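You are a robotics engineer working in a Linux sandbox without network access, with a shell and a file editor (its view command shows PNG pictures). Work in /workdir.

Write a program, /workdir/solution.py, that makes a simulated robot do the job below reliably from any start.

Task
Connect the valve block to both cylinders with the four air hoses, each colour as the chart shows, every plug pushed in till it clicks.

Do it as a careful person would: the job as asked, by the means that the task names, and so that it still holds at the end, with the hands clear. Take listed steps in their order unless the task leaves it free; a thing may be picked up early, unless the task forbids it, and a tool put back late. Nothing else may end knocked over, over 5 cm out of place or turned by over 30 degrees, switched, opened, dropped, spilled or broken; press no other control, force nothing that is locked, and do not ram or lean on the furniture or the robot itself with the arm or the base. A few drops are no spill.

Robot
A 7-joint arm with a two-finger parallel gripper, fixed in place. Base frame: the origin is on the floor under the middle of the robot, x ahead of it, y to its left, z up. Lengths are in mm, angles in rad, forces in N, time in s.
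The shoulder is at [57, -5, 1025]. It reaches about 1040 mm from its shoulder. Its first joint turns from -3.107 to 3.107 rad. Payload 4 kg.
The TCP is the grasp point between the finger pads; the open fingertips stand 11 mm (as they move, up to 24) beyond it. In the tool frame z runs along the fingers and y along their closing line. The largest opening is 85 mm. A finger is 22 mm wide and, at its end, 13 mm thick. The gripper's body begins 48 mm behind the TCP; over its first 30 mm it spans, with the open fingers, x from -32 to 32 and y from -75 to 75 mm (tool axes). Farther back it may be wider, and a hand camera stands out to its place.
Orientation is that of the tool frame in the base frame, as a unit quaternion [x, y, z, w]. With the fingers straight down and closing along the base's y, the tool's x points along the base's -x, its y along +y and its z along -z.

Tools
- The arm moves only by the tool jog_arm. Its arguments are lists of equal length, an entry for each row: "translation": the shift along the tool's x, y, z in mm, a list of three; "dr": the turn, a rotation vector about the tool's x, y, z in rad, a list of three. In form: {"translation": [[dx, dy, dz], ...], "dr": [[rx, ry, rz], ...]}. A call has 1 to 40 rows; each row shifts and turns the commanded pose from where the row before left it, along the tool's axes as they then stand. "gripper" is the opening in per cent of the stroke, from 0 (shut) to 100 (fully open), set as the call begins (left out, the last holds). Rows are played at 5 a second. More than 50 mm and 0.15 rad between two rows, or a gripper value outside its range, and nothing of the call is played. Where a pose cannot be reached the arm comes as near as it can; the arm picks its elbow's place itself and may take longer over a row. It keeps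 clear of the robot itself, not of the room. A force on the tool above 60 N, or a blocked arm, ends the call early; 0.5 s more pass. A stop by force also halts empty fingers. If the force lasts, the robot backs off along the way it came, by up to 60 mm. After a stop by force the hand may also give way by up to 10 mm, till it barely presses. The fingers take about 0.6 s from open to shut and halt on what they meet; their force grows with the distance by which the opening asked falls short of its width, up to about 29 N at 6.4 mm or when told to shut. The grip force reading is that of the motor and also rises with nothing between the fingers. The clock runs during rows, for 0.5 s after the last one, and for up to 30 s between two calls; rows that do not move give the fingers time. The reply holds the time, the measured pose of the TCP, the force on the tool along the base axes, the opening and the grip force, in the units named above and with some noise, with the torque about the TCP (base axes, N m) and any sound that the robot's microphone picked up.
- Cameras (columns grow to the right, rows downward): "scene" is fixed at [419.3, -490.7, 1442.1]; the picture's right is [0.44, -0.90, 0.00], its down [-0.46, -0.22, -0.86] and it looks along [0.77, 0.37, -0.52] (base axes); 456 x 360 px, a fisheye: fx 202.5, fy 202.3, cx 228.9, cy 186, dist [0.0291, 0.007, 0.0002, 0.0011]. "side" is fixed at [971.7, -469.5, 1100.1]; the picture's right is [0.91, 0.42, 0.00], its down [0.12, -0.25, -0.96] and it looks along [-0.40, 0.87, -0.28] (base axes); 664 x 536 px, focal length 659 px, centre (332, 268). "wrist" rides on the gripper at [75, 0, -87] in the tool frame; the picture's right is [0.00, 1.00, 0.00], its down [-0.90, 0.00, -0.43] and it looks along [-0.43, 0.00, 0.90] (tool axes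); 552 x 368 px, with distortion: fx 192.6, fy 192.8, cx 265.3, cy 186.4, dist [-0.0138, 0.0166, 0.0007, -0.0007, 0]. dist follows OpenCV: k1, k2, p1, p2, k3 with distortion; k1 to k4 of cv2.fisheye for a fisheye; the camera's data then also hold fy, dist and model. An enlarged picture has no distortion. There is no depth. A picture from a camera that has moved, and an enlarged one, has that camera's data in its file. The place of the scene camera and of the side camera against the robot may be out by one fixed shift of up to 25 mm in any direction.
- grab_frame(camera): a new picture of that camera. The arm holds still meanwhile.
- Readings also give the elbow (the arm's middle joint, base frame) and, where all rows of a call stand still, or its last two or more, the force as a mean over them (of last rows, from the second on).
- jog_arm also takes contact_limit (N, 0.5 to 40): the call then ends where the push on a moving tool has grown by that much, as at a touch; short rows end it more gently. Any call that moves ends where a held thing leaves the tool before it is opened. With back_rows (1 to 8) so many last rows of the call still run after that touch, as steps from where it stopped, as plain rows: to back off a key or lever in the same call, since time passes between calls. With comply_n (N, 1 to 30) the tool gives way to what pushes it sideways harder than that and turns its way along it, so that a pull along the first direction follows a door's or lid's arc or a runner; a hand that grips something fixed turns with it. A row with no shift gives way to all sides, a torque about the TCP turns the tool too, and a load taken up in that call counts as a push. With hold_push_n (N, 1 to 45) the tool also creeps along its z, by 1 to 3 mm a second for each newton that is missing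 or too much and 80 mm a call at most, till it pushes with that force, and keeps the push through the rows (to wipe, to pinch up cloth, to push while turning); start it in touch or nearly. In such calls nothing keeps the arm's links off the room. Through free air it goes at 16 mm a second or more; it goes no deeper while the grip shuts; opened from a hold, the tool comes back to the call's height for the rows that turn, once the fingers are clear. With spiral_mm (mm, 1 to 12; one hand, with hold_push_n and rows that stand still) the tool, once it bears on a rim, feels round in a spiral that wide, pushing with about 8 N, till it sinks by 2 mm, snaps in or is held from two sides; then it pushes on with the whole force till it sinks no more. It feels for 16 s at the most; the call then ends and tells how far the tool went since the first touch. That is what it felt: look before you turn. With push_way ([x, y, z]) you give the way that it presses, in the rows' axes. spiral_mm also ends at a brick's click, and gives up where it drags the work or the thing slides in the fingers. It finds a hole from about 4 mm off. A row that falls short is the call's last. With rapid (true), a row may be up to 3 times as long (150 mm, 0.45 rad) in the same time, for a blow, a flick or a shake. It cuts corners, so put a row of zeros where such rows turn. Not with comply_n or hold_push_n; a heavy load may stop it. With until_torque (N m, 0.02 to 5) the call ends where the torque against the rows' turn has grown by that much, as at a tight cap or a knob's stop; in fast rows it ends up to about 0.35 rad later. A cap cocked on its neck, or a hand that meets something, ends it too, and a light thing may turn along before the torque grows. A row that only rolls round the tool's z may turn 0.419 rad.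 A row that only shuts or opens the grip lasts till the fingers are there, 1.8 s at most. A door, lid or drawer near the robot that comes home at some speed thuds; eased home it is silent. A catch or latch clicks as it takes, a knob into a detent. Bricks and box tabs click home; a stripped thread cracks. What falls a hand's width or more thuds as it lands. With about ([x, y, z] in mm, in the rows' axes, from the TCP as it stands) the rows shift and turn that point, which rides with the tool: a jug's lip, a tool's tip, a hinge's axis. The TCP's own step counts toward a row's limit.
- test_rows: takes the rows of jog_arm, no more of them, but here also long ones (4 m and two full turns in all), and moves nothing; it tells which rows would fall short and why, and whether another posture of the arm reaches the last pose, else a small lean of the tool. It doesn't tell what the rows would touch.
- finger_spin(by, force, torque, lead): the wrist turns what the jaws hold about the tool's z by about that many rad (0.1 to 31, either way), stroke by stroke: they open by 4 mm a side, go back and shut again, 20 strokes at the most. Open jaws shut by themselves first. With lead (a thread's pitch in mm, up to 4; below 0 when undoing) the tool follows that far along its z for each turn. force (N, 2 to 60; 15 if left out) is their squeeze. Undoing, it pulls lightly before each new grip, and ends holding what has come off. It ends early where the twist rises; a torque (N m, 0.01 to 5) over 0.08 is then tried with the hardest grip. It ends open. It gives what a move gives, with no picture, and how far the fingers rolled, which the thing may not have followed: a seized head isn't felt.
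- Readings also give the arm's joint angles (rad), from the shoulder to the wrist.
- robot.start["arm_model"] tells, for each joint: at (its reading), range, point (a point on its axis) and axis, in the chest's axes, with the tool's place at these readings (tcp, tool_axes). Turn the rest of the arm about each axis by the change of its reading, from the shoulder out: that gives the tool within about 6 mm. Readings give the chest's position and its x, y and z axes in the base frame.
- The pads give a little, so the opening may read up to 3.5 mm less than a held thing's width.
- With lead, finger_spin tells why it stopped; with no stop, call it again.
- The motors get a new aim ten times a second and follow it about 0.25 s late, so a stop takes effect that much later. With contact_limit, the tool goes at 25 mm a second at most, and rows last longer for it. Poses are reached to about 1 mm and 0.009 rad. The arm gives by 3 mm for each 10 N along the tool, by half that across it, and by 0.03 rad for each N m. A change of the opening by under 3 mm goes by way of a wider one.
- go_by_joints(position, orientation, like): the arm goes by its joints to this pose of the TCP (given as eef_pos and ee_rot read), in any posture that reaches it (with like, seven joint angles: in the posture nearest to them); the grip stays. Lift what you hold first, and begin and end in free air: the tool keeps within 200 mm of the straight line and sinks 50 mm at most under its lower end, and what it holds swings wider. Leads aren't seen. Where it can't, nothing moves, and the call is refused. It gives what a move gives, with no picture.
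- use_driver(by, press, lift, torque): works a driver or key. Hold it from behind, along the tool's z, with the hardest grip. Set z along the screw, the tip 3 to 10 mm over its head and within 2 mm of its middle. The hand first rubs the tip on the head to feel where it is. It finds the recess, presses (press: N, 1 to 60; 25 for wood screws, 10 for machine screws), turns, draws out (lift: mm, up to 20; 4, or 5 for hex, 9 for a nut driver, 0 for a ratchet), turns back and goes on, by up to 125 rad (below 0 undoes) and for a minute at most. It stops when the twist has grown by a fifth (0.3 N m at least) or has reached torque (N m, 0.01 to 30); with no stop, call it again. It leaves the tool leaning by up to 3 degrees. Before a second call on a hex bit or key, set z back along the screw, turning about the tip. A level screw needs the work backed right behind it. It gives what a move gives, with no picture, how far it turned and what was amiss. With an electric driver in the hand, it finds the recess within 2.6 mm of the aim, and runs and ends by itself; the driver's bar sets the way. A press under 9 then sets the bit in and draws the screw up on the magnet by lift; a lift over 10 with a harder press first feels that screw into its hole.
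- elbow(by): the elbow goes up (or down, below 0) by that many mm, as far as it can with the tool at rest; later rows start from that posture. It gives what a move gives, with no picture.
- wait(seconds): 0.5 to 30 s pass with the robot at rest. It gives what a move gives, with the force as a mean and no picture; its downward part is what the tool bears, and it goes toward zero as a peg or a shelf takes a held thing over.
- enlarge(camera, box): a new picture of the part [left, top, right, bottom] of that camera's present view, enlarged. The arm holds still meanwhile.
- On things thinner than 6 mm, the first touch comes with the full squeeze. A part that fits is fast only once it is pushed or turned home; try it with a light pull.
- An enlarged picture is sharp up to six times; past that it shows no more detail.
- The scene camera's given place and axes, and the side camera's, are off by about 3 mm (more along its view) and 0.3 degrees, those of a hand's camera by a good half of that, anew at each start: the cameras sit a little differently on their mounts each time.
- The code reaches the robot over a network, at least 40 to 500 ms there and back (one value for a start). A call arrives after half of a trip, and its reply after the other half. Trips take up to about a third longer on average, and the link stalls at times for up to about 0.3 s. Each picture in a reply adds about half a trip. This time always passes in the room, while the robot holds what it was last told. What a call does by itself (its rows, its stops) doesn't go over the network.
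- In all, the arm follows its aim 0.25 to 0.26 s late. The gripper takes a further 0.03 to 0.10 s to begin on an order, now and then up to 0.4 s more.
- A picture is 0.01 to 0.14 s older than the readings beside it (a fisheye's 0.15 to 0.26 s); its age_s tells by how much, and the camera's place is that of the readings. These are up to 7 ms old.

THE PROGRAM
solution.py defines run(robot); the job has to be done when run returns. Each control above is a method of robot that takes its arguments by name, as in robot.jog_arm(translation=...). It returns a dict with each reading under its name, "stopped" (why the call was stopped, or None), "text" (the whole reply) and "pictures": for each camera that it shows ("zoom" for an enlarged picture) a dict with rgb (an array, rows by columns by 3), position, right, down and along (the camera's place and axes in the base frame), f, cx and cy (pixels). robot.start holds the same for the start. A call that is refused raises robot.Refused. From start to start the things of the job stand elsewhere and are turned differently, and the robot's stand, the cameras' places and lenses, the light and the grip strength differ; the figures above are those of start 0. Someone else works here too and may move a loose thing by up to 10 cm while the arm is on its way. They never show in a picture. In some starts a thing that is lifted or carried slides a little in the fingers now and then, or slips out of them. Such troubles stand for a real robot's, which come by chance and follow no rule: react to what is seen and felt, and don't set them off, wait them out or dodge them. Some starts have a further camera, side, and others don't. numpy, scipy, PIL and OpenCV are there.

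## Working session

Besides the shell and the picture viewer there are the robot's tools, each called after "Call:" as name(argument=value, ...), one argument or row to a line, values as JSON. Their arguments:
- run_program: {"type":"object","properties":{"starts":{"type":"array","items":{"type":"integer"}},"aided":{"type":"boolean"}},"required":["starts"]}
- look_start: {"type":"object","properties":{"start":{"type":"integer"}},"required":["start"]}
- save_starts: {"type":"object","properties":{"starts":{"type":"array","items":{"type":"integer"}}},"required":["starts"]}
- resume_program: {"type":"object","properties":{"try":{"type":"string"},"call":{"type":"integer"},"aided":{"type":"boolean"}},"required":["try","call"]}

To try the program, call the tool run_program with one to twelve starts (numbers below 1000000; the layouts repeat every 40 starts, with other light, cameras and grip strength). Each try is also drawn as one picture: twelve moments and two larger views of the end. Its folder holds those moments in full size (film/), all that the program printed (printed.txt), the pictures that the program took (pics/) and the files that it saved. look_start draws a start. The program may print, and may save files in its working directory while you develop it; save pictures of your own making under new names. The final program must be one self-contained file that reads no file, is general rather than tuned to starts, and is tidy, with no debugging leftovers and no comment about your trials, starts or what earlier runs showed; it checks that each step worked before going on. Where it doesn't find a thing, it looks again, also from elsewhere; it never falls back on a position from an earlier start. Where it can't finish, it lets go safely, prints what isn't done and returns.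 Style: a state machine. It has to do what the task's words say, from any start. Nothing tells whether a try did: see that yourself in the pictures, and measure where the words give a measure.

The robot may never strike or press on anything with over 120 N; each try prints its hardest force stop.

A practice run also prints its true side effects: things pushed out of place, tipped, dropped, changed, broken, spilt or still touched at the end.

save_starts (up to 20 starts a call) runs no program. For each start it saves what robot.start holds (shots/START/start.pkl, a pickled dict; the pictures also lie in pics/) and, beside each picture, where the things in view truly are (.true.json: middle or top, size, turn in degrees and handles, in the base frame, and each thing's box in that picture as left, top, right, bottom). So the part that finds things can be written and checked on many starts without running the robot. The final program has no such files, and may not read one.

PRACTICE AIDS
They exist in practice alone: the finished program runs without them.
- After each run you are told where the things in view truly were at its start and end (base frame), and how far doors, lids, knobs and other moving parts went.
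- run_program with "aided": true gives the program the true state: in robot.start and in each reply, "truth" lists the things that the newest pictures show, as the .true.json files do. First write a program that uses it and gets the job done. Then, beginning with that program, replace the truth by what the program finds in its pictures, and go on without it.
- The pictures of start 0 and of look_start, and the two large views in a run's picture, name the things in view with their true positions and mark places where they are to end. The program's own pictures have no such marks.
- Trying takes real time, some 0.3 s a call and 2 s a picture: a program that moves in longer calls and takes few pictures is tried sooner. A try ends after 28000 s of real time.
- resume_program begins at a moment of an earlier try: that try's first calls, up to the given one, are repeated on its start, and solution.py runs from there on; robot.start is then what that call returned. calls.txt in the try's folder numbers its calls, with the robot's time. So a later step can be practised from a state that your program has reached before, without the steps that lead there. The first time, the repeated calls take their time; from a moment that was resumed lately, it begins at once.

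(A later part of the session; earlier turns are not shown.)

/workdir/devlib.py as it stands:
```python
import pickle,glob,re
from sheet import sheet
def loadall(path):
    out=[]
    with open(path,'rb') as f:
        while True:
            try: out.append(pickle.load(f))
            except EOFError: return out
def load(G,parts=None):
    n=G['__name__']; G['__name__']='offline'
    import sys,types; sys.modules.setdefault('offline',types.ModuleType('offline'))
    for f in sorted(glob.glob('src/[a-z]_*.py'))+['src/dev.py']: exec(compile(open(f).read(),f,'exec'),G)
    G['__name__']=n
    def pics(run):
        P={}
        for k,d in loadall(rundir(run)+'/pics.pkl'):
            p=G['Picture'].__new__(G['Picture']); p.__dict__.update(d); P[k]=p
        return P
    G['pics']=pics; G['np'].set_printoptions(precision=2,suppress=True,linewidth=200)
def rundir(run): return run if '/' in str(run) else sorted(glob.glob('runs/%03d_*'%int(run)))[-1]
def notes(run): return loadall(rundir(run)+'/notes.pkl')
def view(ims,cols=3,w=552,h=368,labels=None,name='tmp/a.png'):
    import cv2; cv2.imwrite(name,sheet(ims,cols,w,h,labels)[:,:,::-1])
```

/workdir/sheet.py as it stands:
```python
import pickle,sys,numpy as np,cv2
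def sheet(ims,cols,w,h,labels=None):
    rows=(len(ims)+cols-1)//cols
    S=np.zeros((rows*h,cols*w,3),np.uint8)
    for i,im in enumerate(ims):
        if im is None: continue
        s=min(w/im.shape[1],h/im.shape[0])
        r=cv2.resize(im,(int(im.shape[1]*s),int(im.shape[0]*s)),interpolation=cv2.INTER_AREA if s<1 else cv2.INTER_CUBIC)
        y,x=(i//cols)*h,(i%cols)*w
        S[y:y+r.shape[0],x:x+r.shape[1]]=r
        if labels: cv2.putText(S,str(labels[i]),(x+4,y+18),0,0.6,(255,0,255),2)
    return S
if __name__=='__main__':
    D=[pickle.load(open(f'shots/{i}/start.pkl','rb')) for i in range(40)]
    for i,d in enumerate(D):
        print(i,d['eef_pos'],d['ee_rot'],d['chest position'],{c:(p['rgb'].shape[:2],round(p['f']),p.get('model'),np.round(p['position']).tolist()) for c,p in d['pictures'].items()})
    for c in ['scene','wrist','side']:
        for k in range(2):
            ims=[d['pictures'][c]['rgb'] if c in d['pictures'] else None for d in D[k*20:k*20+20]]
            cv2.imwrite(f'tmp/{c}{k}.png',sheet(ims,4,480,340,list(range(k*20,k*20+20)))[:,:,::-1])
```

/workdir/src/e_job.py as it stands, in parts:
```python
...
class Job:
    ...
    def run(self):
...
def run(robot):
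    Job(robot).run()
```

Call:
run_program(
  starts=[3,5,8,11,15,16,22,25,26,27,28,33],
)

```text
start 3: the program ran to its end; ended at 788 s after 357 calls; force stops 0; side effects: none; picture: runs/023_start3/film.png
truly, at the start (base frame, mm): red air hose middle [486.0, 335.0, 743.0]; red plug middle [448.0, 210.0, 747.0], turned -6.0 degrees; red plug middle [498.0, 205.0, 747.0], turned -6.0 degrees; blue air hose middle [91.0, 783.0, 743.0]; blue plug middle [-13.0, 705.0, 747.0], turned -43.0 degrees; blue plug middle [23.0, 671.0, 747.0], turned -43.0 degrees; yellow air hose middle [254.0, 672.0, 743.0]; yellow plug middle [249.0, 601.0, 747.0], turned -55.0 degrees; yellow plug middle [278.0, 560.0, 747.0], turned -55.0 degrees; green air hose middle [797.0, 174.0, 743.0]; green plug middle [687.0, 105.0, 747.0], turned -47.0 degrees; green plug middle [721.0, 69.0, 747.0], turned -47.0 degrees
truly, at the end (base frame, mm): red air hose middle [258.0, 468.0, 760.0]; red plug middle [380.0, 521.0, 780.0], turned 135.0 degrees; red plug middle [316.0, 588.0, 780.0], turned 135.0 degrees; blue air hose middle [419.0, 327.0, 763.0]; blue plug middle [585.0, 320.0, 780.0], turned 135.0 degrees; blue plug middle [415.0, 490.0, 780.0], turned 135.0 degrees; yellow air hose middle [305.0, 457.0, 760.0]; yellow plug middle [447.0, 457.0, 780.0], turned 135.0 degrees; yellow plug middle [277.0, 628.0, 780.0], turned 135.0 degrees; green air hose middle [423.0, 305.0, 758.0]; green plug middle [545.0, 359.0, 780.0], turned 135.0 degrees; green plug middle [479.0, 424.0, 780.0], turned 135.0 degrees
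All four hoses are connected as the chart shows.
[3, 3, 3, 3]

start 5: the program ran to its end; ended at 706 s after 344 calls; force stops 0; side effects: none; picture: runs/023_start5/film.png
truly, at the start (base frame, mm): red air hose middle [570.0, 177.0, 743.0]; red plug middle [445.0, 132.0, 747.0], turned -35.0 degrees; red plug middle [486.0, 103.0, 747.0], turned -35.0 degrees; blue air hose middle [72.0, 717.0, 743.0]; blue plug middle [-32.0, 638.0, 747.0], turned -42.0 degrees; blue plug middle [5.0, 605.0, 747.0], turned -42.0 degrees; yellow air hose middle [183.0, 633.0, 743.0]; yellow plug middle [75.0, 560.0, 747.0], turned -45.0 degrees; yellow plug middle [111.0, 525.0, 747.0], turned -45.0 degrees; green air hose middle [718.0, 112.0, 743.0]; green plug middle [603.0, 50.0, 747.0], turned -51.0 degrees; green plug middle [634.0, 11.0, 747.0], turned -51.0 degrees
truly, at the end (base frame, mm): red air hose middle [206.0, 394.0, 762.0]; red plug middle [347.0, 416.0, 780.0], turned 135.0 degrees; red plug middle [281.0, 482.0, 780.0], turned 135.0 degrees; blue air hose middle [384.0, 220.0, 762.0]; blue plug middle [550.0, 214.0, 780.0], turned 135.0 degrees; blue plug middle [379.0, 383.0, 780.0], turned 136.0 degrees; yellow air hose middle [248.0, 359.0, 758.0]; yellow plug middle [412.0, 352.0, 780.0], turned 135.0 degrees; yellow plug middle [242.0, 522.0, 780.0], turned 136.0 degrees; green air hose middle [388.0, 199.0, 757.0]; green plug middle [510.0, 253.0, 780.0], turned 135.0 degrees; green plug middle [444.0, 319.0, 780.0], turned 135.0 degrees; hose chart middle [671.0, 515.0, 873.0], turned -55.0 degrees
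All four hoses are connected as the chart shows.
[2, 3, 3, 3]

start 8: the program ran to its end; ended at 655 s after 339 calls; force stops 0; side effects: none; picture: runs/023_start8/film.png
truly, at the start (base frame, mm): red air hose middle [488.0, -314.0, 743.0]; red plug middle [359.0, -295.0, 747.0], turned -87.0 degrees; red plug middle [362.0, -345.0, 747.0], turned -87.0 degrees; blue air hose middle [554.0, 486.0, 743.0]; blue plug middle [425.0, 474.0, 747.0], turned -73.0 degrees; blue plug middle [439.0, 426.0, 747.0], turned -73.0 degrees; yellow air hose middle [457.0, 296.0, 743.0]; yellow plug middle [329.0, 272.0, 747.0], turned -68.0 degrees; yellow plug middle [348.0, 225.0, 747.0], turned -68.0 degrees; green air hose middle [510.0, -460.0, 743.0]; green plug middle [383.0, -435.0, 747.0], turned -90.0 degrees; green plug middle [382.0, -485.0, 747.0], turned -90.0 degrees; hose chart middle [772.0, -18.0, 873.0], turned -93.0 degrees
truly, at the end (base frame, mm): red air hose middle [365.0, 98.0, 760.0]; red plug middle [490.0, 49.0, 780.0], turned 90.0 degrees; red plug middle [490.0, 142.0, 780.0], turned 90.0 degrees; blue air hose middle [377.0, -115.0, 763.0]; blue plug middle [490.0, -238.0, 779.0], turned 90.0 degrees; blue plug middle [490.0, 3.0, 780.0], turned 91.0 degrees; yellow air hose middle [379.0, 78.0, 758.0]; yellow plug middle [490.0, -43.0, 780.0], turned 90.0 degrees; yellow plug middle [490.0, 198.0, 780.0], turned 90.0 degrees; green air hose middle [365.0, -134.0, 757.0]; green plug middle [490.0, -182.0, 780.0], turned 90.0 degrees; green plug middle [490.0, -89.0, 780.0], turned 90.0 degrees; hose chart middle [772.0, -18.0, 873.0], turned -93.0 degrees
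All four hoses are connected as the chart shows.
[2, 2, 3, 3]

start 11: the program ran to its end; ended at 753 s after 378 calls; force stops 0; side effects: none; picture: runs/023_start11/film.png
truly, at the start (base frame, mm): red air hose middle [474.0, -241.0, 743.0]; red plug middle [347.0, -200.0, 747.0], turned -83.0 degrees; red plug middle [352.0, -249.0, 747.0], turned -83.0 degrees; blue air hose middle [467.0, 520.0, 743.0]; blue plug middle [345.0, 474.0, 747.0], turned -59.0 degrees; blue plug middle [370.0, 432.0, 747.0], turned -59.0 degrees; yellow air hose middle [608.0, 313.0, 745.0]; yellow plug middle [483.0, 342.0, 747.0], turned -96.0 degrees; yellow plug middle [477.0, 293.0, 748.0], turned -96.0 degrees; green air hose middle [461.0, -386.0, 743.0]; green plug middle [331.0, -374.0, 747.0], turned -84.0 degrees; green plug middle [336.0, -424.0, 747.0], turned -84.0 degrees
truly, at the end (base frame, mm): red air hose middle [368.0, 169.0, 761.0]; red plug middle [489.0, 99.0, 780.0], turned 90.0 degrees; red plug middle [490.0, 192.0, 780.0], turned 90.0 degrees; blue air hose middle [376.0, -68.0, 762.0]; blue plug middle [489.0, -188.0, 779.0], turned 90.0 degrees; blue plug middle [489.0, 53.0, 780.0], turned 91.0 degrees; yellow air hose middle [379.0, 129.0, 757.0]; yellow plug middle [489.0, 7.0, 780.0], turned 89.0 degrees; yellow plug middle [490.0, 248.0, 780.0], turned 91.0 degrees; green air hose middle [365.0, -84.0, 757.0]; green plug middle [490.0, -132.0, 780.0], turned 90.0 degrees; green plug middle [489.0, -39.0, 780.0], turned 90.0 degrees
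All four hoses are connected as the chart shows.
[3, 4, 3, 3]

start 15: the program ran to its end; ended at 819 s after 381 calls; force stops 0; side effects: none; picture: runs/023_start15/film.png
truly, at the start (base frame, mm): red air hose middle [452.0, -282.0, 743.0]; red plug middle [331.0, -226.0, 747.0], turned -91.0 degrees; red plug middle [330.0, -276.0, 747.0], turned -91.0 degrees; blue air hose middle [494.0, 422.0, 743.0]; blue plug middle [364.0, 432.0, 747.0], turned -83.0 degrees; blue plug middle [370.0, 382.0, 747.0], turned -83.0 degrees; yellow air hose middle [529.0, 273.0, 744.0]; yellow plug middle [471.0, 218.0, 747.0], turned -96.0 degrees; yellow plug middle [465.0, 169.0, 747.0], turned -97.0 degrees; green air hose middle [556.0, -452.0, 743.0]; green plug middle [436.0, -402.0, 747.0], turned -102.0 degrees; green plug middle [426.0, -451.0, 747.0], turned -102.0 degrees; hose chart middle [708.0, -6.0, 873.0], turned -97.0 degrees
truly, at the end (base frame, mm): red air hose middle [368.0, 119.0, 758.0]; red plug middle [490.0, 49.0, 779.0], turned 89.0 degrees; red plug middle [490.0, 142.0, 780.0], turned 90.0 degrees; blue air hose middle [377.0, -115.0, 762.0]; blue plug middle [490.0, -238.0, 779.0], turned 90.0 degrees; blue plug middle [490.0, 3.0, 780.0], turned 90.0 degrees; yellow air hose middle [398.0, 52.0, 761.0]; yellow plug middle [490.0, -43.0, 780.0], turned 89.0 degrees; yellow plug middle [490.0, 198.0, 780.0], turned 90.0 degrees; green air hose middle [365.0, -134.0, 757.0]; green plug middle [490.0, -182.0, 780.0], turned 90.0 degrees; green plug middle [489.0, -89.0, 780.0], turned 90.0 degrees; hose chart middle [708.0, -6.0, 873.0], turned -97.0 degrees
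All four hoses are connected as the chart shows.
[3, 3, 3, 4]

start 16: the program ran to its end; ended at 716 s after 360 calls; force stops 0; side effects: none; picture: runs/023_start16/film.png
truly, at the start (base frame, mm): red air hose middle [570.0, 198.0, 743.0]; red plug middle [455.0, 139.0, 747.0], turned -21.0 degrees; red plug middle [501.0, 121.0, 747.0], turned -21.0 degrees; blue air hose middle [198.0, 738.0, 743.0]; blue plug middle [84.0, 673.0, 747.0], turned -50.0 degrees; blue plug middle [117.0, 635.0, 747.0], turned -50.0 degrees; yellow air hose middle [188.0, 588.0, 743.0]; yellow plug middle [69.0, 564.0, 747.0], turned -81.0 degrees; yellow plug middle [77.0, 515.0, 747.0], turned -81.0 degrees; green air hose middle [729.0, 53.0, 743.0]; green plug middle [599.0, 62.0, 747.0], turned -83.0 degrees; green plug middle [605.0, 13.0, 747.0], turned -83.0 degrees
truly, at the end (base frame, mm): red air hose middle [240.0, 438.0, 761.0]; red plug middle [382.0, 452.0, 780.0], turned 135.0 degrees; red plug middle [316.0, 517.0, 780.0], turned 135.0 degrees; blue air hose middle [418.0, 255.0, 764.0]; blue plug middle [585.0, 249.0, 780.0], turned 135.0 degrees; blue plug middle [414.0, 418.0, 780.0], turned 136.0 degrees; yellow air hose middle [289.0, 389.0, 758.0]; yellow plug middle [447.0, 387.0, 780.0], turned 134.0 degrees; yellow plug middle [277.0, 557.0, 780.0], turned 136.0 degrees; green air hose middle [422.0, 235.0, 757.0]; green plug middle [545.0, 288.0, 780.0], turned 135.0 degrees; green plug middle [480.0, 354.0, 780.0], turned 135.0 degrees; hose chart middle [642.0, 589.0, 873.0], turned -53.0 degrees
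All four hoses are connected as the chart shows.
[3, 3, 3, 3]

start 22: the program ran to its end; ended at 845 s after 381 calls; force stops 0; side effects: none; picture: runs/023_start22/film.png
truly, at the start (base frame, mm): red air hose middle [431.0, -195.0, 743.0]; red plug middle [342.0, -132.0, 747.0], turned -59.0 degrees; red plug middle [368.0, -175.0, 747.0], turned -59.0 degrees; blue air hose middle [548.0, 498.0, 743.0]; blue plug middle [419.0, 515.0, 747.0], turned -87.0 degrees; blue plug middle [422.0, 465.0, 747.0], turned -87.0 degrees; yellow air hose middle [423.0, 331.0, 743.0]; yellow plug middle [315.0, 392.0, 747.0], turned -119.0 degrees; yellow plug middle [291.0, 349.0, 747.0], turned -119.0 degrees; green air hose middle [396.0, -314.0, 743.0]; green plug middle [286.0, -243.0, 747.0], turned -112.0 degrees; green plug middle [267.0, -290.0, 747.0], turned -112.0 degrees
truly, at the end (base frame, mm): red air hose middle [403.0, 215.0, 762.0]; red plug middle [439.0, 99.0, 780.0], turned 90.0 degrees; red plug middle [440.0, 192.0, 780.0], turned 90.0 degrees; blue air hose middle [327.0, -66.0, 762.0]; blue plug middle [439.0, -188.0, 780.0], turned 90.0 degrees; blue plug middle [440.0, 53.0, 780.0], turned 90.0 degrees; yellow air hose middle [390.0, 159.0, 754.0]; yellow plug middle [440.0, 7.0, 780.0], turned 89.0 degrees; yellow plug middle [534.0, 295.0, 749.0], turned 103.0 degrees; green air hose middle [315.0, -84.0, 758.0]; green plug middle [439.0, -132.0, 780.0], turned 91.0 degrees; green plug middle [440.0, -39.0, 780.0], turned 90.0 degrees; hose chart middle [690.0, 3.0, 873.0], turned -95.0 degrees
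Not done: yellow hose to GRIPPER OPEN
[12, 2, 3, 4]

start 25: the program ran to its end; ended at 809 s after 418 calls; force stops 0; side effects: none; picture: runs/023_start25/film.png
truly, at the start (base frame, mm): red air hose middle [500.0, 296.0, 778.0]; red plug middle [447.0, 202.0, 747.0], turned -15.0 degrees; red plug middle [496.0, 189.0, 747.0], turned -15.0 degrees; blue air hose middle [16.0, 674.0, 743.0]; blue plug middle [-102.0, 620.0, 747.0], turned -55.0 degrees; blue plug middle [-73.0, 580.0, 747.0], turned -55.0 degrees; yellow air hose middle [163.0, 680.0, 743.0]; yellow plug middle [76.0, 599.0, 747.0], turned -53.0 degrees; yellow plug middle [106.0, 559.0, 747.0], turned -53.0 degrees; green air hose middle [569.0, 170.0, 743.0]; green plug middle [445.0, 131.0, 747.0], turned -62.0 degrees; green plug middle [468.0, 87.0, 747.0], turned -62.0 degrees
truly, at the end (base frame, mm): red air hose middle [158.0, 437.0, 776.0]; red plug middle [275.0, 486.0, 780.0], turned 135.0 degrees; red plug middle [210.0, 553.0, 780.0], turned 135.0 degrees; blue air hose middle [313.0, 290.0, 762.0]; blue plug middle [479.0, 284.0, 779.0], turned 134.0 degrees; blue plug middle [308.0, 454.0, 780.0], turned 136.0 degrees; yellow air hose middle [185.0, 426.0, 756.0]; yellow plug middle [340.0, 422.0, 780.0], turned 134.0 degrees; yellow plug middle [171.0, 592.0, 780.0], turned 136.0 degrees; green air hose middle [317.0, 270.0, 758.0]; green plug middle [439.0, 324.0, 780.0], turned 135.0 degrees; green plug middle [374.0, 389.0, 780.0], turned 135.0 degrees; hose chart middle [501.0, 598.0, 873.0], turned -58.0 degrees
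All four hoses are connected as the chart shows.
[3, 4, 3, 4]

start 26: the program ran to its end; ended at 719 s after 355 calls; force stops 0; side effects: none; picture: runs/023_start26/film.png
truly, at the start (base frame, mm): red air hose middle [625.0, 274.0, 743.0]; red plug middle [533.0, 178.0, 747.0], turned -13.0 degrees; red plug middle [581.0, 166.0, 747.0], turned -13.0 degrees; blue air hose middle [115.0, 727.0, 743.0]; blue plug middle [-3.0, 673.0, 747.0], turned -55.0 degrees; blue plug middle [25.0, 632.0, 747.0], turned -55.0 degrees; yellow air hose middle [184.0, 587.0, 743.0]; yellow plug middle [107.0, 492.0, 747.0], turned -42.0 degrees; yellow plug middle [144.0, 459.0, 747.0], turned -42.0 degrees; green air hose middle [827.0, 219.0, 743.0]; green plug middle [708.0, 166.0, 747.0], turned -55.0 degrees; green plug middle [736.0, 125.0, 747.0], turned -55.0 degrees
truly, at the end (base frame, mm): red air hose middle [208.0, 459.0, 760.0]; red plug middle [346.0, 487.0, 780.0], turned 135.0 degrees; red plug middle [281.0, 553.0, 780.0], turned 135.0 degrees; blue air hose middle [382.0, 291.0, 763.0]; blue plug middle [549.0, 284.0, 779.0], turned 135.0 degrees; blue plug middle [379.0, 454.0, 780.0], turned 135.0 degrees; yellow air hose middle [254.0, 425.0, 758.0]; yellow plug middle [411.0, 422.0, 780.0], turned 134.0 degrees; yellow plug middle [242.0, 592.0, 780.0], turned 136.0 degrees; green air hose middle [388.0, 270.0, 757.0]; green plug middle [510.0, 324.0, 780.0], turned 135.0 degrees; green plug middle [444.0, 389.0, 780.0], turned 135.0 degrees; hose chart middle [668.0, 566.0, 873.0], turned -47.0 degrees
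All four hoses are connected as the chart shows.
[3, 2, 3, 3]

start 27: the program ran to its end; ended at 749 s after 367 calls; force stops 0; side effects: none; picture: runs/023_start27/film.png
truly, at the start (base frame, mm): red air hose middle [748.0, 206.0, 744.0]; red plug middle [661.0, 113.0, 748.0], turned -31.0 degrees; red plug middle [698.0, 84.0, 747.0], turned -33.0 degrees; blue air hose middle [55.0, 741.0, 743.0]; blue plug middle [-10.0, 628.0, 747.0], turned -19.0 degrees; blue plug middle [38.0, 612.0, 747.0], turned -19.0 degrees; yellow air hose middle [288.0, 682.0, 743.0]; yellow plug middle [197.0, 614.0, 747.0], turned -66.0 degrees; yellow plug middle [217.0, 568.0, 747.0], turned -66.0 degrees; green air hose middle [645.0, 120.0, 743.0]; green plug middle [519.0, 85.0, 747.0], turned -64.0 degrees; green plug middle [541.0, 40.0, 747.0], turned -64.0 degrees
truly, at the end (base frame, mm): red air hose middle [265.0, 393.0, 759.0]; red plug middle [382.0, 452.0, 780.0], turned 135.0 degrees; red plug middle [316.0, 518.0, 780.0], turned 135.0 degrees; blue air hose middle [419.0, 255.0, 762.0]; blue plug middle [585.0, 249.0, 780.0], turned 135.0 degrees; blue plug middle [414.0, 419.0, 780.0], turned 136.0 degrees; yellow air hose middle [294.0, 386.0, 758.0]; yellow plug middle [446.0, 386.0, 780.0], turned 134.0 degrees; yellow plug middle [276.0, 556.0, 780.0], turned 135.0 degrees; green air hose middle [423.0, 235.0, 757.0]; green plug middle [546.0, 289.0, 780.0], turned 135.0 degrees; green plug middle [480.0, 354.0, 780.0], turned 135.0 degrees
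All four hoses are connected as the chart shows.
[2, 4, 3, 3]

start 28: the program ran to its end; ended at 1363 s after 621 calls; force stops 0; side effects: none; picture: runs/023_start28/film.png
truly, at the start (base frame, mm): red air hose middle [507.0, -339.0, 743.0]; red plug middle [426.0, -253.0, 747.0], turned -73.0 degrees; red plug middle [441.0, -300.0, 747.0], turned -73.0 degrees; blue air hose middle [585.0, 274.0, 743.0]; blue plug middle [496.0, 370.0, 747.0], turned -126.0 degrees; blue plug middle [467.0, 330.0, 747.0], turned -126.0 degrees; yellow air hose middle [514.0, 90.0, 800.0]; yellow plug middle [449.0, 175.0, 747.0], turned -114.0 degrees; yellow plug middle [428.0, 129.0, 747.0], turned -114.0 degrees; green air hose middle [625.0, -513.0, 743.0]; green plug middle [498.0, -481.0, 747.0], turned -93.0 degrees; green plug middle [496.0, -531.0, 747.0], turned -93.0 degrees
truly, at the end (base frame, mm): red air hose middle [403.0, 111.0, 761.0]; red plug middle [490.0, -1.0, 780.0], turned 89.0 degrees; red plug middle [490.0, 92.0, 780.0], turned 91.0 degrees; blue air hose middle [378.0, -167.0, 759.0]; blue plug middle [489.0, -288.0, 779.0], turned 90.0 degrees; blue plug middle [490.0, -47.0, 780.0], turned 91.0 degrees; yellow air hose middle [504.0, 62.0, 805.0]; yellow plug middle [489.0, -92.0, 780.0], turned 88.0 degrees; yellow plug middle [464.0, 170.0, 751.0], turned -14.0 degrees; green air hose middle [398.0, -243.0, 752.0]; green plug middle [537.0, -343.0, 747.0], turned 66.0 degrees; green plug middle [490.0, -139.0, 780.0], turned 91.0 degrees; hose chart middle [783.0, -202.0, 873.0], turned -93.0 degrees
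Not done: yellow hose to GRIPPER OPEN, green hose to STAGE UP
[12, 2, 12, 4]

start 33: the program ran to its end; ended at 914 s after 400 calls; force stops 0; side effects: none; picture: runs/023_start33/film.png
truly, at the start (base frame, mm): red air hose middle [453.0, 359.0, 815.0]; red plug middle [417.0, 289.0, 747.0], turned -29.0 degrees; red plug middle [461.0, 266.0, 747.0], turned -29.0 degrees; blue air hose middle [3.0, 724.0, 743.0]; blue plug middle [-93.0, 635.0, 747.0], turned -36.0 degrees; blue plug middle [-52.0, 606.0, 747.0], turned -36.0 degrees; yellow air hose middle [76.0, 620.0, 743.0]; yellow plug middle [32.0, 497.0, 747.0], turned -9.0 degrees; yellow plug middle [82.0, 490.0, 747.0], turned -9.0 degrees; green air hose middle [614.0, 200.0, 743.0]; green plug middle [521.0, 109.0, 747.0], turned -35.0 degrees; green plug middle [562.0, 80.0, 747.0], turned -35.0 degrees
truly, at the end (base frame, mm): red air hose middle [201.0, 416.0, 793.0]; red plug middle [276.0, 487.0, 780.0], turned 134.0 degrees; red plug middle [210.0, 552.0, 780.0], turned 135.0 degrees; blue air hose middle [313.0, 291.0, 763.0]; blue plug middle [479.0, 284.0, 780.0], turned 135.0 degrees; blue plug middle [309.0, 455.0, 780.0], turned 136.0 degrees; yellow air hose middle [177.0, 429.0, 759.0]; yellow plug middle [341.0, 422.0, 780.0], turned 134.0 degrees; yellow plug middle [171.0, 592.0, 780.0], turned 136.0 degrees; green air hose middle [317.0, 269.0, 758.0]; green plug middle [440.0, 324.0, 780.0], turned 135.0 degrees; green plug middle [374.0, 389.0, 780.0], turned 135.0 degrees
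All four hoses are connected as the chart shows.
[3, 5, 3, 3]
```

```bash
cd /workdir; python3 ls.py 023 | cut -c1-200
```

```text
# 023_start11 t 753 13 tries
   t37 y0 [-14.9 260.9 8.9] h174 s-2 m0.12 g29/15 c1.23 !SHIFT P([-79.0 261.1 24.5] -6 l0.00) !stop
   t274 r2 [-68.0 -29.9 7.0] h-24 s0 m0.10 g24/15 c2.70 l0.10 .touch
   t305 r2 [-72.7 -25.2 7.4] h-24 s0 m0.10 g14/4 c2.04 .touch !SHIFT P([-143.3 -17.3 25.4] -38 l0.00)
   t461 g6 [11.5 -265.9 8.9] h-24 s-1 m0.16 g18/4 c2.15 .touch !SHIFT P([-85.7 -294.1 25.1] -379 l0.00)
   t630 b7 [-11.6 -229.9 7.6] h-39 s-3 m0.40 g14/4 c2.23 .touch !SHIFT P([-135.9 -220.6 25.2] -3 l0.00)
# 023_start15 t 818 13 tries
   t53 y4 [-21.4 233.9 10.5] h173 s-2 m0.11 g29/15 c0.79 !SHIFT P([-65.6 275.1 24.7] -7 l0.00)
   t303 r2 [-46.8 -76.1 8.0] h-25 s-0 m0.08 g29/15 c0.72 l0.10 .touch !SHIFT P([-71.0 -93.0 31.5] -25 l0.10) !stop
   t473 g6 [25.5 -268.8 9.3] h-24 s-0 m0.09 g18/4 c2.15 !SHIFT P([-92.2 -298.7 24.0] -370 l0.00)
   t654 b7 [-15.6 -224.2 9.4] h-36 s-24 m0.26 g14/4 c4.25 .touch
   t690 b7 [-16.1 -225.0 9.8] h-35 s-23 m0.25 g15/4 c2.22 !SHIFT P([-146.9 -183.9 24.8] -384 l0.00)
# 023_start16 t 716 12 tries
   t103 y4 [-32.4 -9.4 7.7] h-50 s-0 m0.10 g18/4 c1.95 !SHIFT P([-132.0 32.1 23.8] -40 l0.00)
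   t256 r2 [-77.9 -21.1 7.1] h-1 s1 m0.40 g14/4 c2.14 .touch !SHIFT P([-143.7 -40.1 24.3] -39 l0.00)
   t417 g6 [31.6 -269.1 9.7] h-22 s-1 m0.10 g18/4 c2.25 !SHIFT P([-101.3 -296.4 22.6] -369 l0.00) !stop
   t591 b7 [-19.2 -223.3 7.2] h-37 s-0 m0.15 g14/4 c2.25 !SHIFT P([-152.2 -176.8 25.6] -33 l0.00)
# 023_start22 t 845 21 tries
   t102 y0 [77.2 264.2 7.2] h11 s-7 m0.20
   t124 y0 [77.0 264.3 7.2] h12 s-7 m0.20
   t143 y0 [76.9 264.0 7.5] h11 s-7 m0.19
   t164 y0 [77.8 264.7 2.9] h11 s-6 m0.21
   t184 y0 [77.8 264.7 2.3] h11 s-6 m0.21
   t204 y0 [77.7 264.5 3.0] h11 s-6 m0.21
   t224 y0 [77.8 264.5 3.0] h11 s-6 m0.21
   t243 y0 [77.3 264.2 6.8] h11 s-7 m0.20
   t263 y0 [76.7 264.1 7.9] h11 s-7 m0.20
   t285 y0 [77.1 264.1 7.5] h11 s-7 m0.20
   t305 y0 [77.2 264.4 7.0] h11 s-7 m0.20
   t511 g6 [29.5 -268.6 11.4] h-22 s-1 m0.09 g18/4 c2.16 !SHIFT P([-88.1 -297.8 23.5] -378 l0.00)
   t681 b7 [-14.2 -231.9 8.0] h-38 s-2 m0.34 g15/4 c2.22 .touch !SHIFT P([-144.3 -183.6 24.9] -36 l0.00)
   t732 b7 [-85.4 -236.6 10.2] h-52 s-2 m0.09 g29/15 c0.00 l0.07 !SHIFT P([-85.7 -236.7 23.2] -412 l0.07) !stop
# 023_start25 t 809 14 tries
   t108 y4 [-24.4 -20.6 7.7] h-53 s-1 m0.12 g18/4 c2.05 .touch !SHIFT P([-132.5 29.9 25.1] -34 l0.00)
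   t263 r2 [-35.3 -68.3 8.4] h-51 s-1 m0.10 g14/4 c4.15 .touch
   t293 r2 [-35.3 -68.3 8.4] h-51 s-1 m0.10 g14/4 c2.45 .touch !SHIFT P([-168.8 -27.8 25.3] -24 l0.00)
   t452 g6 [19.3 -269.1 8.7] h-23 s-0 m0.10 g18/4 c2.15 .touch !SHIFT P([-79.2 -295.5 24.9] -20 l0.00) !stop
   t628 b7 [-18.3 -222.9 7.8] h-37 s-1 m0.21 g14/4 c2.25 .touch !SHIFT P([-149.8 -177.2 25.1] -33 l0.00)
   t668 b7 [-91.0 -231.2 8.1] h-50 s-1 m0.11 g29/15 c0.00 l0.07 C !MISS 19.00 [-29.1 1.6 0.8] False held [0.7 -0.0 15.8] [-99.1 -0.6 13.5] 0.29 !PUT_DOWN held [9.3 0.2 14.0] [-97.3 -0.8 22.9] 0.27
# 023_start26 t 719 11 tries
   t114 y4 [-21.6 -26.4 8.7] h-54 s-3 m0.12 g18/4 c2.05 !SHIFT P([-130.6 24.2 23.8] -36 l0.00)
   t406 g6 [7.6 -264.0 8.5] h-23 s-1 m0.15 g18/4 c2.05 !SHIFT P([-77.4 -295.5 22.6] -25 l0.00)
   t459 g6 [-19.0 -327.8 6.9] h-44 s0 m0.09 g29/15 c0.00 l0.10 C !MISS 0.19 [-1.5 0.1 1.7] False held [1.8 0.3 15.4] [-99.1 -0.1 13.1] 0.19 ok13.2
   t605 b7 [-14.6 -228.4 9.1] h-37 s-25 m0.27 g15/4 c2.21 !SHIFT P([-141.9 -181.2 24.3] -35 l0.00)
# 023_start27 t 749 12 tries
   t160 r1 [-38.6 -415.7 7.0] h-168 s0 m0.11 g21/7 c1.60 !SHIFT P([-69.9 -443.6 24.1] -168 l0.00)
   t260 g5 [-25.0 114.4 6.2] h44 s0 m0.11 g18/4 c1.95 !SHIFT P([-109.0 114.9 24.2] -319 l0.00)
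   t440 r1 [33.9 269.8 3.8] h22 s1 m0.13 g16/4 c2.41 .touch !SHIFT P([-112.0 288.8 24.1] 21 l0.00)
   t630 b7 [-7.1 -240.9 7.6] h-40 s-0 m0.40 g15/4 c2.31 .touch !SHIFT P([-147.1 -224.3 24.1] -33 l0.00)
# 023_start28 t 1363 30 tries
   t55 y4 [-44.2 242.9 7.1] h156 s0 m0.10 g29/15 c0.70 !SHIFT P([-82.4 259.8 24.2] -24 l0.00) !stop
   t92 y4 [-75.1 248.9 8.6] h167 s11 m0.10 g29/15 c0.70 !SHIFT P([-74.8 289.1 23.8] -13 l0.00) !stop
   t140 y4 [-70.5 285.9 7.3] h158 s10 m0.10 g21/7 c1.60 !SHIFT P([-100.1 297.5 29.2] -202 l0.00)
   t183 y4 [-69.3 285.1 7.6] h159 s9 m0.10 g29/15 c0.70 !SHIFT P([-70.0 284.1 26.4] -21 l0.00)
   t363 y4 [-64.9 260.7 8.9] h164 s5 m0.09 g21/7 c1.60 !SHIFT P([-114.7 271.1 27.5] -196 l0.00)
   t466 y0 [4.6 287.4 25.2] h138 s-53 m0.07 g29/15 c0.70 !SHIFT P([-35.3 307.1 23.4] -42 l0.00) !stop
   t525 y0 [-26.7 305.7 22.9] h146 s-46 m0.08 g29/15 c0.00 C !stop !PUT_DOWN held [0.9 -0.8 16.9] [-99.6 -1.1 8.4] 0.21 !stop
   t568 y0 [-39.6 236.5 14.3] h79 s-21 m0.09
   t585 y0 [-39.6 236.4 14.2] h79 s-21 m0.09
   t597 y0 [-39.6 236.3 14.1] h79 s-21 m0.09
   t609 y0 [-39.8 236.7 13.7] h79 s-21 m0.09
   t710 g6 [41.2 -277.7 7.9] h-21 s-1 m0.09 g14/4 c8.55 .touch
   t749 g6 [40.9 -277.5 8.3] h-21 s-1 m0.10 g14/4 c8.46 .touch
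   t786 g6 [40.8 -277.6 8.3] h-21 s-1 m0.09 g14/4 c8.55 .touch
   t821 g6 [40.7 -277.7 8.2] h-21 s-1 m0.09 g14/4 c8.52 .touch
   t859 g6 [40.1 -277.4 8.5] h-21 s-1 m0.10 g14/4 c8.62 .touch
   t896 g6 [40.4 -277.6 8.7] h-21 s-1 m0.09 g14/4 c8.51 .touch
   t930 g6 [40.3 -277.4 8.5] h-21 s-1 m0.09 g14/4 c8.61 .touch
   t967 g6 [39.8 -277.5 8.6] h-21 s-1 m0.09 g14/4 c8.45 .touch
   t1004 g6 [40.0 -277.3 8.6] h-21 s-1 m0.09 g14/4 c8.45 .touch
   t1042 g6 [40.0 -277.2 8.3] h-21 s-1 m0.09 g14/4 c8.51 .touch
   t1076 g6 [39.7 -276.9 8.8] h-21 s-1 m0.09 g14/4 c8.57 .touch
   t1111 r2 [-67.9 -179.5 6.1] h-163 s0 m0.10 g29/15 c1.26 .touch !SHIFT P([-87.8 -121.2 29.1] -314 l0.01) !stop
   t1238 r1 [-6.5 269.7 13.2] h83 s-18 m0.13 g21/7 c1.60 !SHIFT P([-3.2 340.4 17.9] -277 l0.00) !stop
# 023_start3 t 788 12 tries
   t48 y4 [-41.8 216.6 7.8] h170 s-1 m0.11 g29/15 c0.70 !SHIFT P([-81.3 217.3 24.6] -10 l0.00) !stop
   t297 r2 [-44.8 -65.4 6.0] h-36 s0 m0.12 g14/4 c3.95 .touch !SHIFT P([-123.5 -62.7 24.1] -35 l0.00)
   t467 g6 [1.9 -265.6 6.8] h-24 s-0 m0.12 g18/4 c2.05 !SHIFT P([-123.8 -255.3 21.8] -25 l0.00) !stop
   t657 b7 [-15.6 -226.5 6.9] h-37 s-3 m0.31 g15/4 c2.22 !SHIFT P([-146.9 -179.0 23.1] -33 l0.00) !stop
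# 023_start33 t 914 14 tries
   t119 y0 [-27.8 199.9 10.0] h37 s-3 m0.12 g18/4 c1.85 .touch !SHIFT P([-100.5 172.9 24.6] -323 l0.00)
   t239 r2 [-43.5 -168.3 6.9] h-164 s0 m0.10 g29/15 c0.79 !SHIFT P([-66.3 -148.9 24.4] -344 l0.00)
   t285 r2 [-65.3 -145.0 7.3] h166 s4 m0.10 g29/15 c0.70 !SHIFT P([-85.2 -125.0 24.5] -14 l0.00) !stop
   t405 r1 [-114.0 363.8 8.3] h122 s6 m0.16 g29/15 c0.00 l0.20 C !PUT_DOWN held [10.4 -0.5 16.1] [-98.1 -0.3 19.4] 0.27
   t585 g6 [33.4 -269.0 8.6] h-21 s-1 m0.10 g18/4 c2.25 !SHIFT P([-98.6 -295.3 23.1] -370 l0.00) !stop
   t783 b7 [-19.0 -224.2 7.5] h-36 s-1 m0.17 g14/4 c2.25 !SHIFT P([-151.4 -176.9 25.6] -33 l0.00)
# 023_start5 t 706 11 tries
   t231 r2 [-80.9 -19.4 6.4] h-12 s1 m0.37 g14/4 c2.25 .touch !SHIFT P([-168.5 2.9 25.5] -58 l0.00)
   t392 g6 [14.4 -267.7 9.4] h-23 s-1 m0.12 g18/4 c2.25 .touch !SHIFT P([-94.1 -289.0 25.4] -376 l0.00)
   t568 b7 [-38.8 -248.6 8.3] h-46 s-0 m0.11 g18/4 c1.85 .touch !SHIFT P([-111.0 -218.2 25.4] -45 l0.00)
   t606 b7 [-80.1 -248.5 8.8] h-53 s-0 m0.10 g29/15 c0.00 l0.09 C !MISS 0.10 [-0.8 -0.3 -0.2] False held [0.8 -0.3 17.3] [-99.3 -0.4 11.7] 0.29 ok12.5
# 023_start8 t 655 10 tries
   t337 g6 [31.4 -268.9 9.1] h-21 s-0 m0.11 g18/4 c2.25 .touch !SHIFT P([-101.2 -294.6 24.0] -370 l0.00) !stop
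   t379 g6 [-20.2 -329.4 8.0] h-47 s-0 m0.10 g29/15 c0.00 l0.10 C !MISS 0.99 [-0.7 0.4 1.5] False held [2.9 -0.3 14.6] [-99.3 -0.3 11.8] 0.20 ok13.4
   t450 b3 [-53.9 448.7 7.2] h-163 s-0 m0.11 g29/15 c0.00 l0.10 H !MISS 0.16 [-0.3 0.0 0.8] False held [-0.8 -0.5 16.8] [-99.3 0.8 12.2] 0.31 ok12.7
   t530 b7 [-15.7 -227.6 8.6] h-37 s-20 m0.26 g15/4 c2.23 !SHIFT P([-144.8 -179.3 25.8] -36 l0.00)
```

```bash
cd /workdir && cat > aft.py <<'E'
import sys
from devlib import *; load(globals())
# aft.py cols w run... : first overview after each hoist
ims=[];L=[]
for r in [d for a in sys.argv[3:] for d in sorted(glob.glob('runs/'+a+('*' if '_' not in a else '')))]:
    P=pics(r); T=open(r+'/log.txt').read()
    for m in re.finditer(r'== HOIST (\w+) (\d)',T):
        k=re.search(r'pic (\d+_over)',T[m.end():])
        if k: ims.append(P[k.group(1)].rgb); L.append(r.split('start')[1]+' '+m.group(1)+m.group(2))
w=int(sys.argv[2]); view(ims,int(sys.argv[1]),w,w*2//3,L); print(len(ims))
E
python3 aft.py 4 400 023_start16 023_start8 023_start22 023_start33 023_start28; grep -A6 "== HOIST" runs/023_start16/log.txt | cut -c1-150 | head -32
```

```text
20
== HOIST yellow 0
  67 move P([-140.0 365.3 485.0] -216 l0.26)  err[0.3 0.8 0.1] F[-0.1 1.4 -1.1] gap 14.9 q3 -0.0 q7 -1.37 
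  74 move P([-82.0 -22.0 485.0] -270 l0.16)  err[0.1 0.3 0.3] F[0.2 -0.3 -0.5] gap 14.9 q3 0.3 q7 -1.50 
  80 move P([-82.0 218.0 100.0] -270 l0.00)  err[-1.1 -0.3 0.1] F[0.3 0.3 0.3] gap 14.9 q3 0.2 q7 -1.91 
  84 move P([-58.0 218.0 85.0] -360 l0.00)  err[-0.6 -0.3 1.0] F[0.4 0.1 0.2] gap 14.9 q3 0.8 q7 -3.06 
== AIM yellow 0
  85 move P([-60.4 218.0 59.5] -360 l0.10)  err[0.1 -0.4 1.6] F[-0.1 -0.2 -0.5] gap 14.9 q3 0.9 q7 -2.98 
--
== HOIST red 1
  221 move P([-140.0 -274.1 485.0] -156 l0.16)  err[-0.0 -0.7 -0.1] F[1.3 0.6 -1.5] gap 14.6 q3 -0.1 q7 0.94 
  228 move P([-82.0 -78.0 485.0] -270 l0.16)  err[-0.0 0.2 0.5] F[-0.2 0.2 -0.3] gap 15.1 q3 0.1 q7 -1.42 
  234 move P([-82.0 162.0 100.0] -270 l0.00)  err[-0.9 0.1 0.5] F[0.6 -0.1 -0.8] gap 14.8 q3 0.1 q7 -1.90 
  238 move P([-58.0 162.0 85.0] -360 l0.00)  err[-0.4 0.0 0.1] F[0.6 0.1 -0.3] gap 14.8 q3 0.7 q7 -3.03 
== AIM red 1
  240 move P([-59.4 162.0 58.6] -360 l0.10)  err[0.1 -0.5 0.8] F[-0.1 0.1 -0.4] gap 14.8 q3 0.8 q7 -2.90 
--
== HOIST green 5
  383 move P([-140.0 -361.1 485.0] -218 l0.22)  err[0.4 0.4 -0.7] F[-0.2 0.8 -1.2] gap 15.0 q3 0.1 q7 0.06 
  387 move P([-82.0 -309.0 485.0] -270 l0.24)  err[-0.1 -0.5 0.4] F[0.1 -0.1 -0.6] gap 15.0 q3 0.3 q7 -0.95 
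  394 move P([-82.0 -69.0 100.0] -270 l0.00)  err[-0.5 0.5 0.9] F[-0.1 -0.8 -0.2] gap 15.0 q3 0.2 q7 -1.35 
  398 move P([-58.0 -69.0 85.0] -360 l0.00)  err[-0.2 0.4 0.7] F[0.9 0.6 0.2] gap 15.0 q3 0.6 q7 -2.62 
== AIM green 5
  399 move P([-59.6 -69.0 57.8] -360 l0.10)  err[1.4 0.5 1.3] F[0.2 -0.4 -0.6] gap 15.0 q3 0.5 q7 -2.52 
--
== HOIST blue 3
  552 move P([-129.1 390.8 485.0] -185 l0.30)  err[-0.0 -0.0 0.2] F[-1.0 0.1 -0.3] gap 14.8 q3 -0.0 q7 -0.85 
  560 move P([-82.0 -217.0 485.0] -270 l0.20)  err[0.7 0.5 0.4] F[-0.3 -0.1 -0.5] gap 15.5 q3 0.4 q7 -1.06 
  561 move P([-82.0 -217.0 485.0] -270 l0.20)  err[0.7 0.5 0.3] F[0.1 0.1 -0.4] gap 15.5 q3 0.4 q7 -1.06 
  568 move P([-82.0 23.0 100.0] -270 l0.00)  err[0.2 -0.0 0.2] F[0.2 0.5 -0.1] gap 14.7 q3 0.3 q7 -1.44 
  572 move P([-58.0 23.0 85.0] -360 l0.00)  err[1.0 1.5 1.3] F[1.0 -0.1 0.1] gap 15.1 q3 0.7 q7 -2.73 
== AIM blue 3
```

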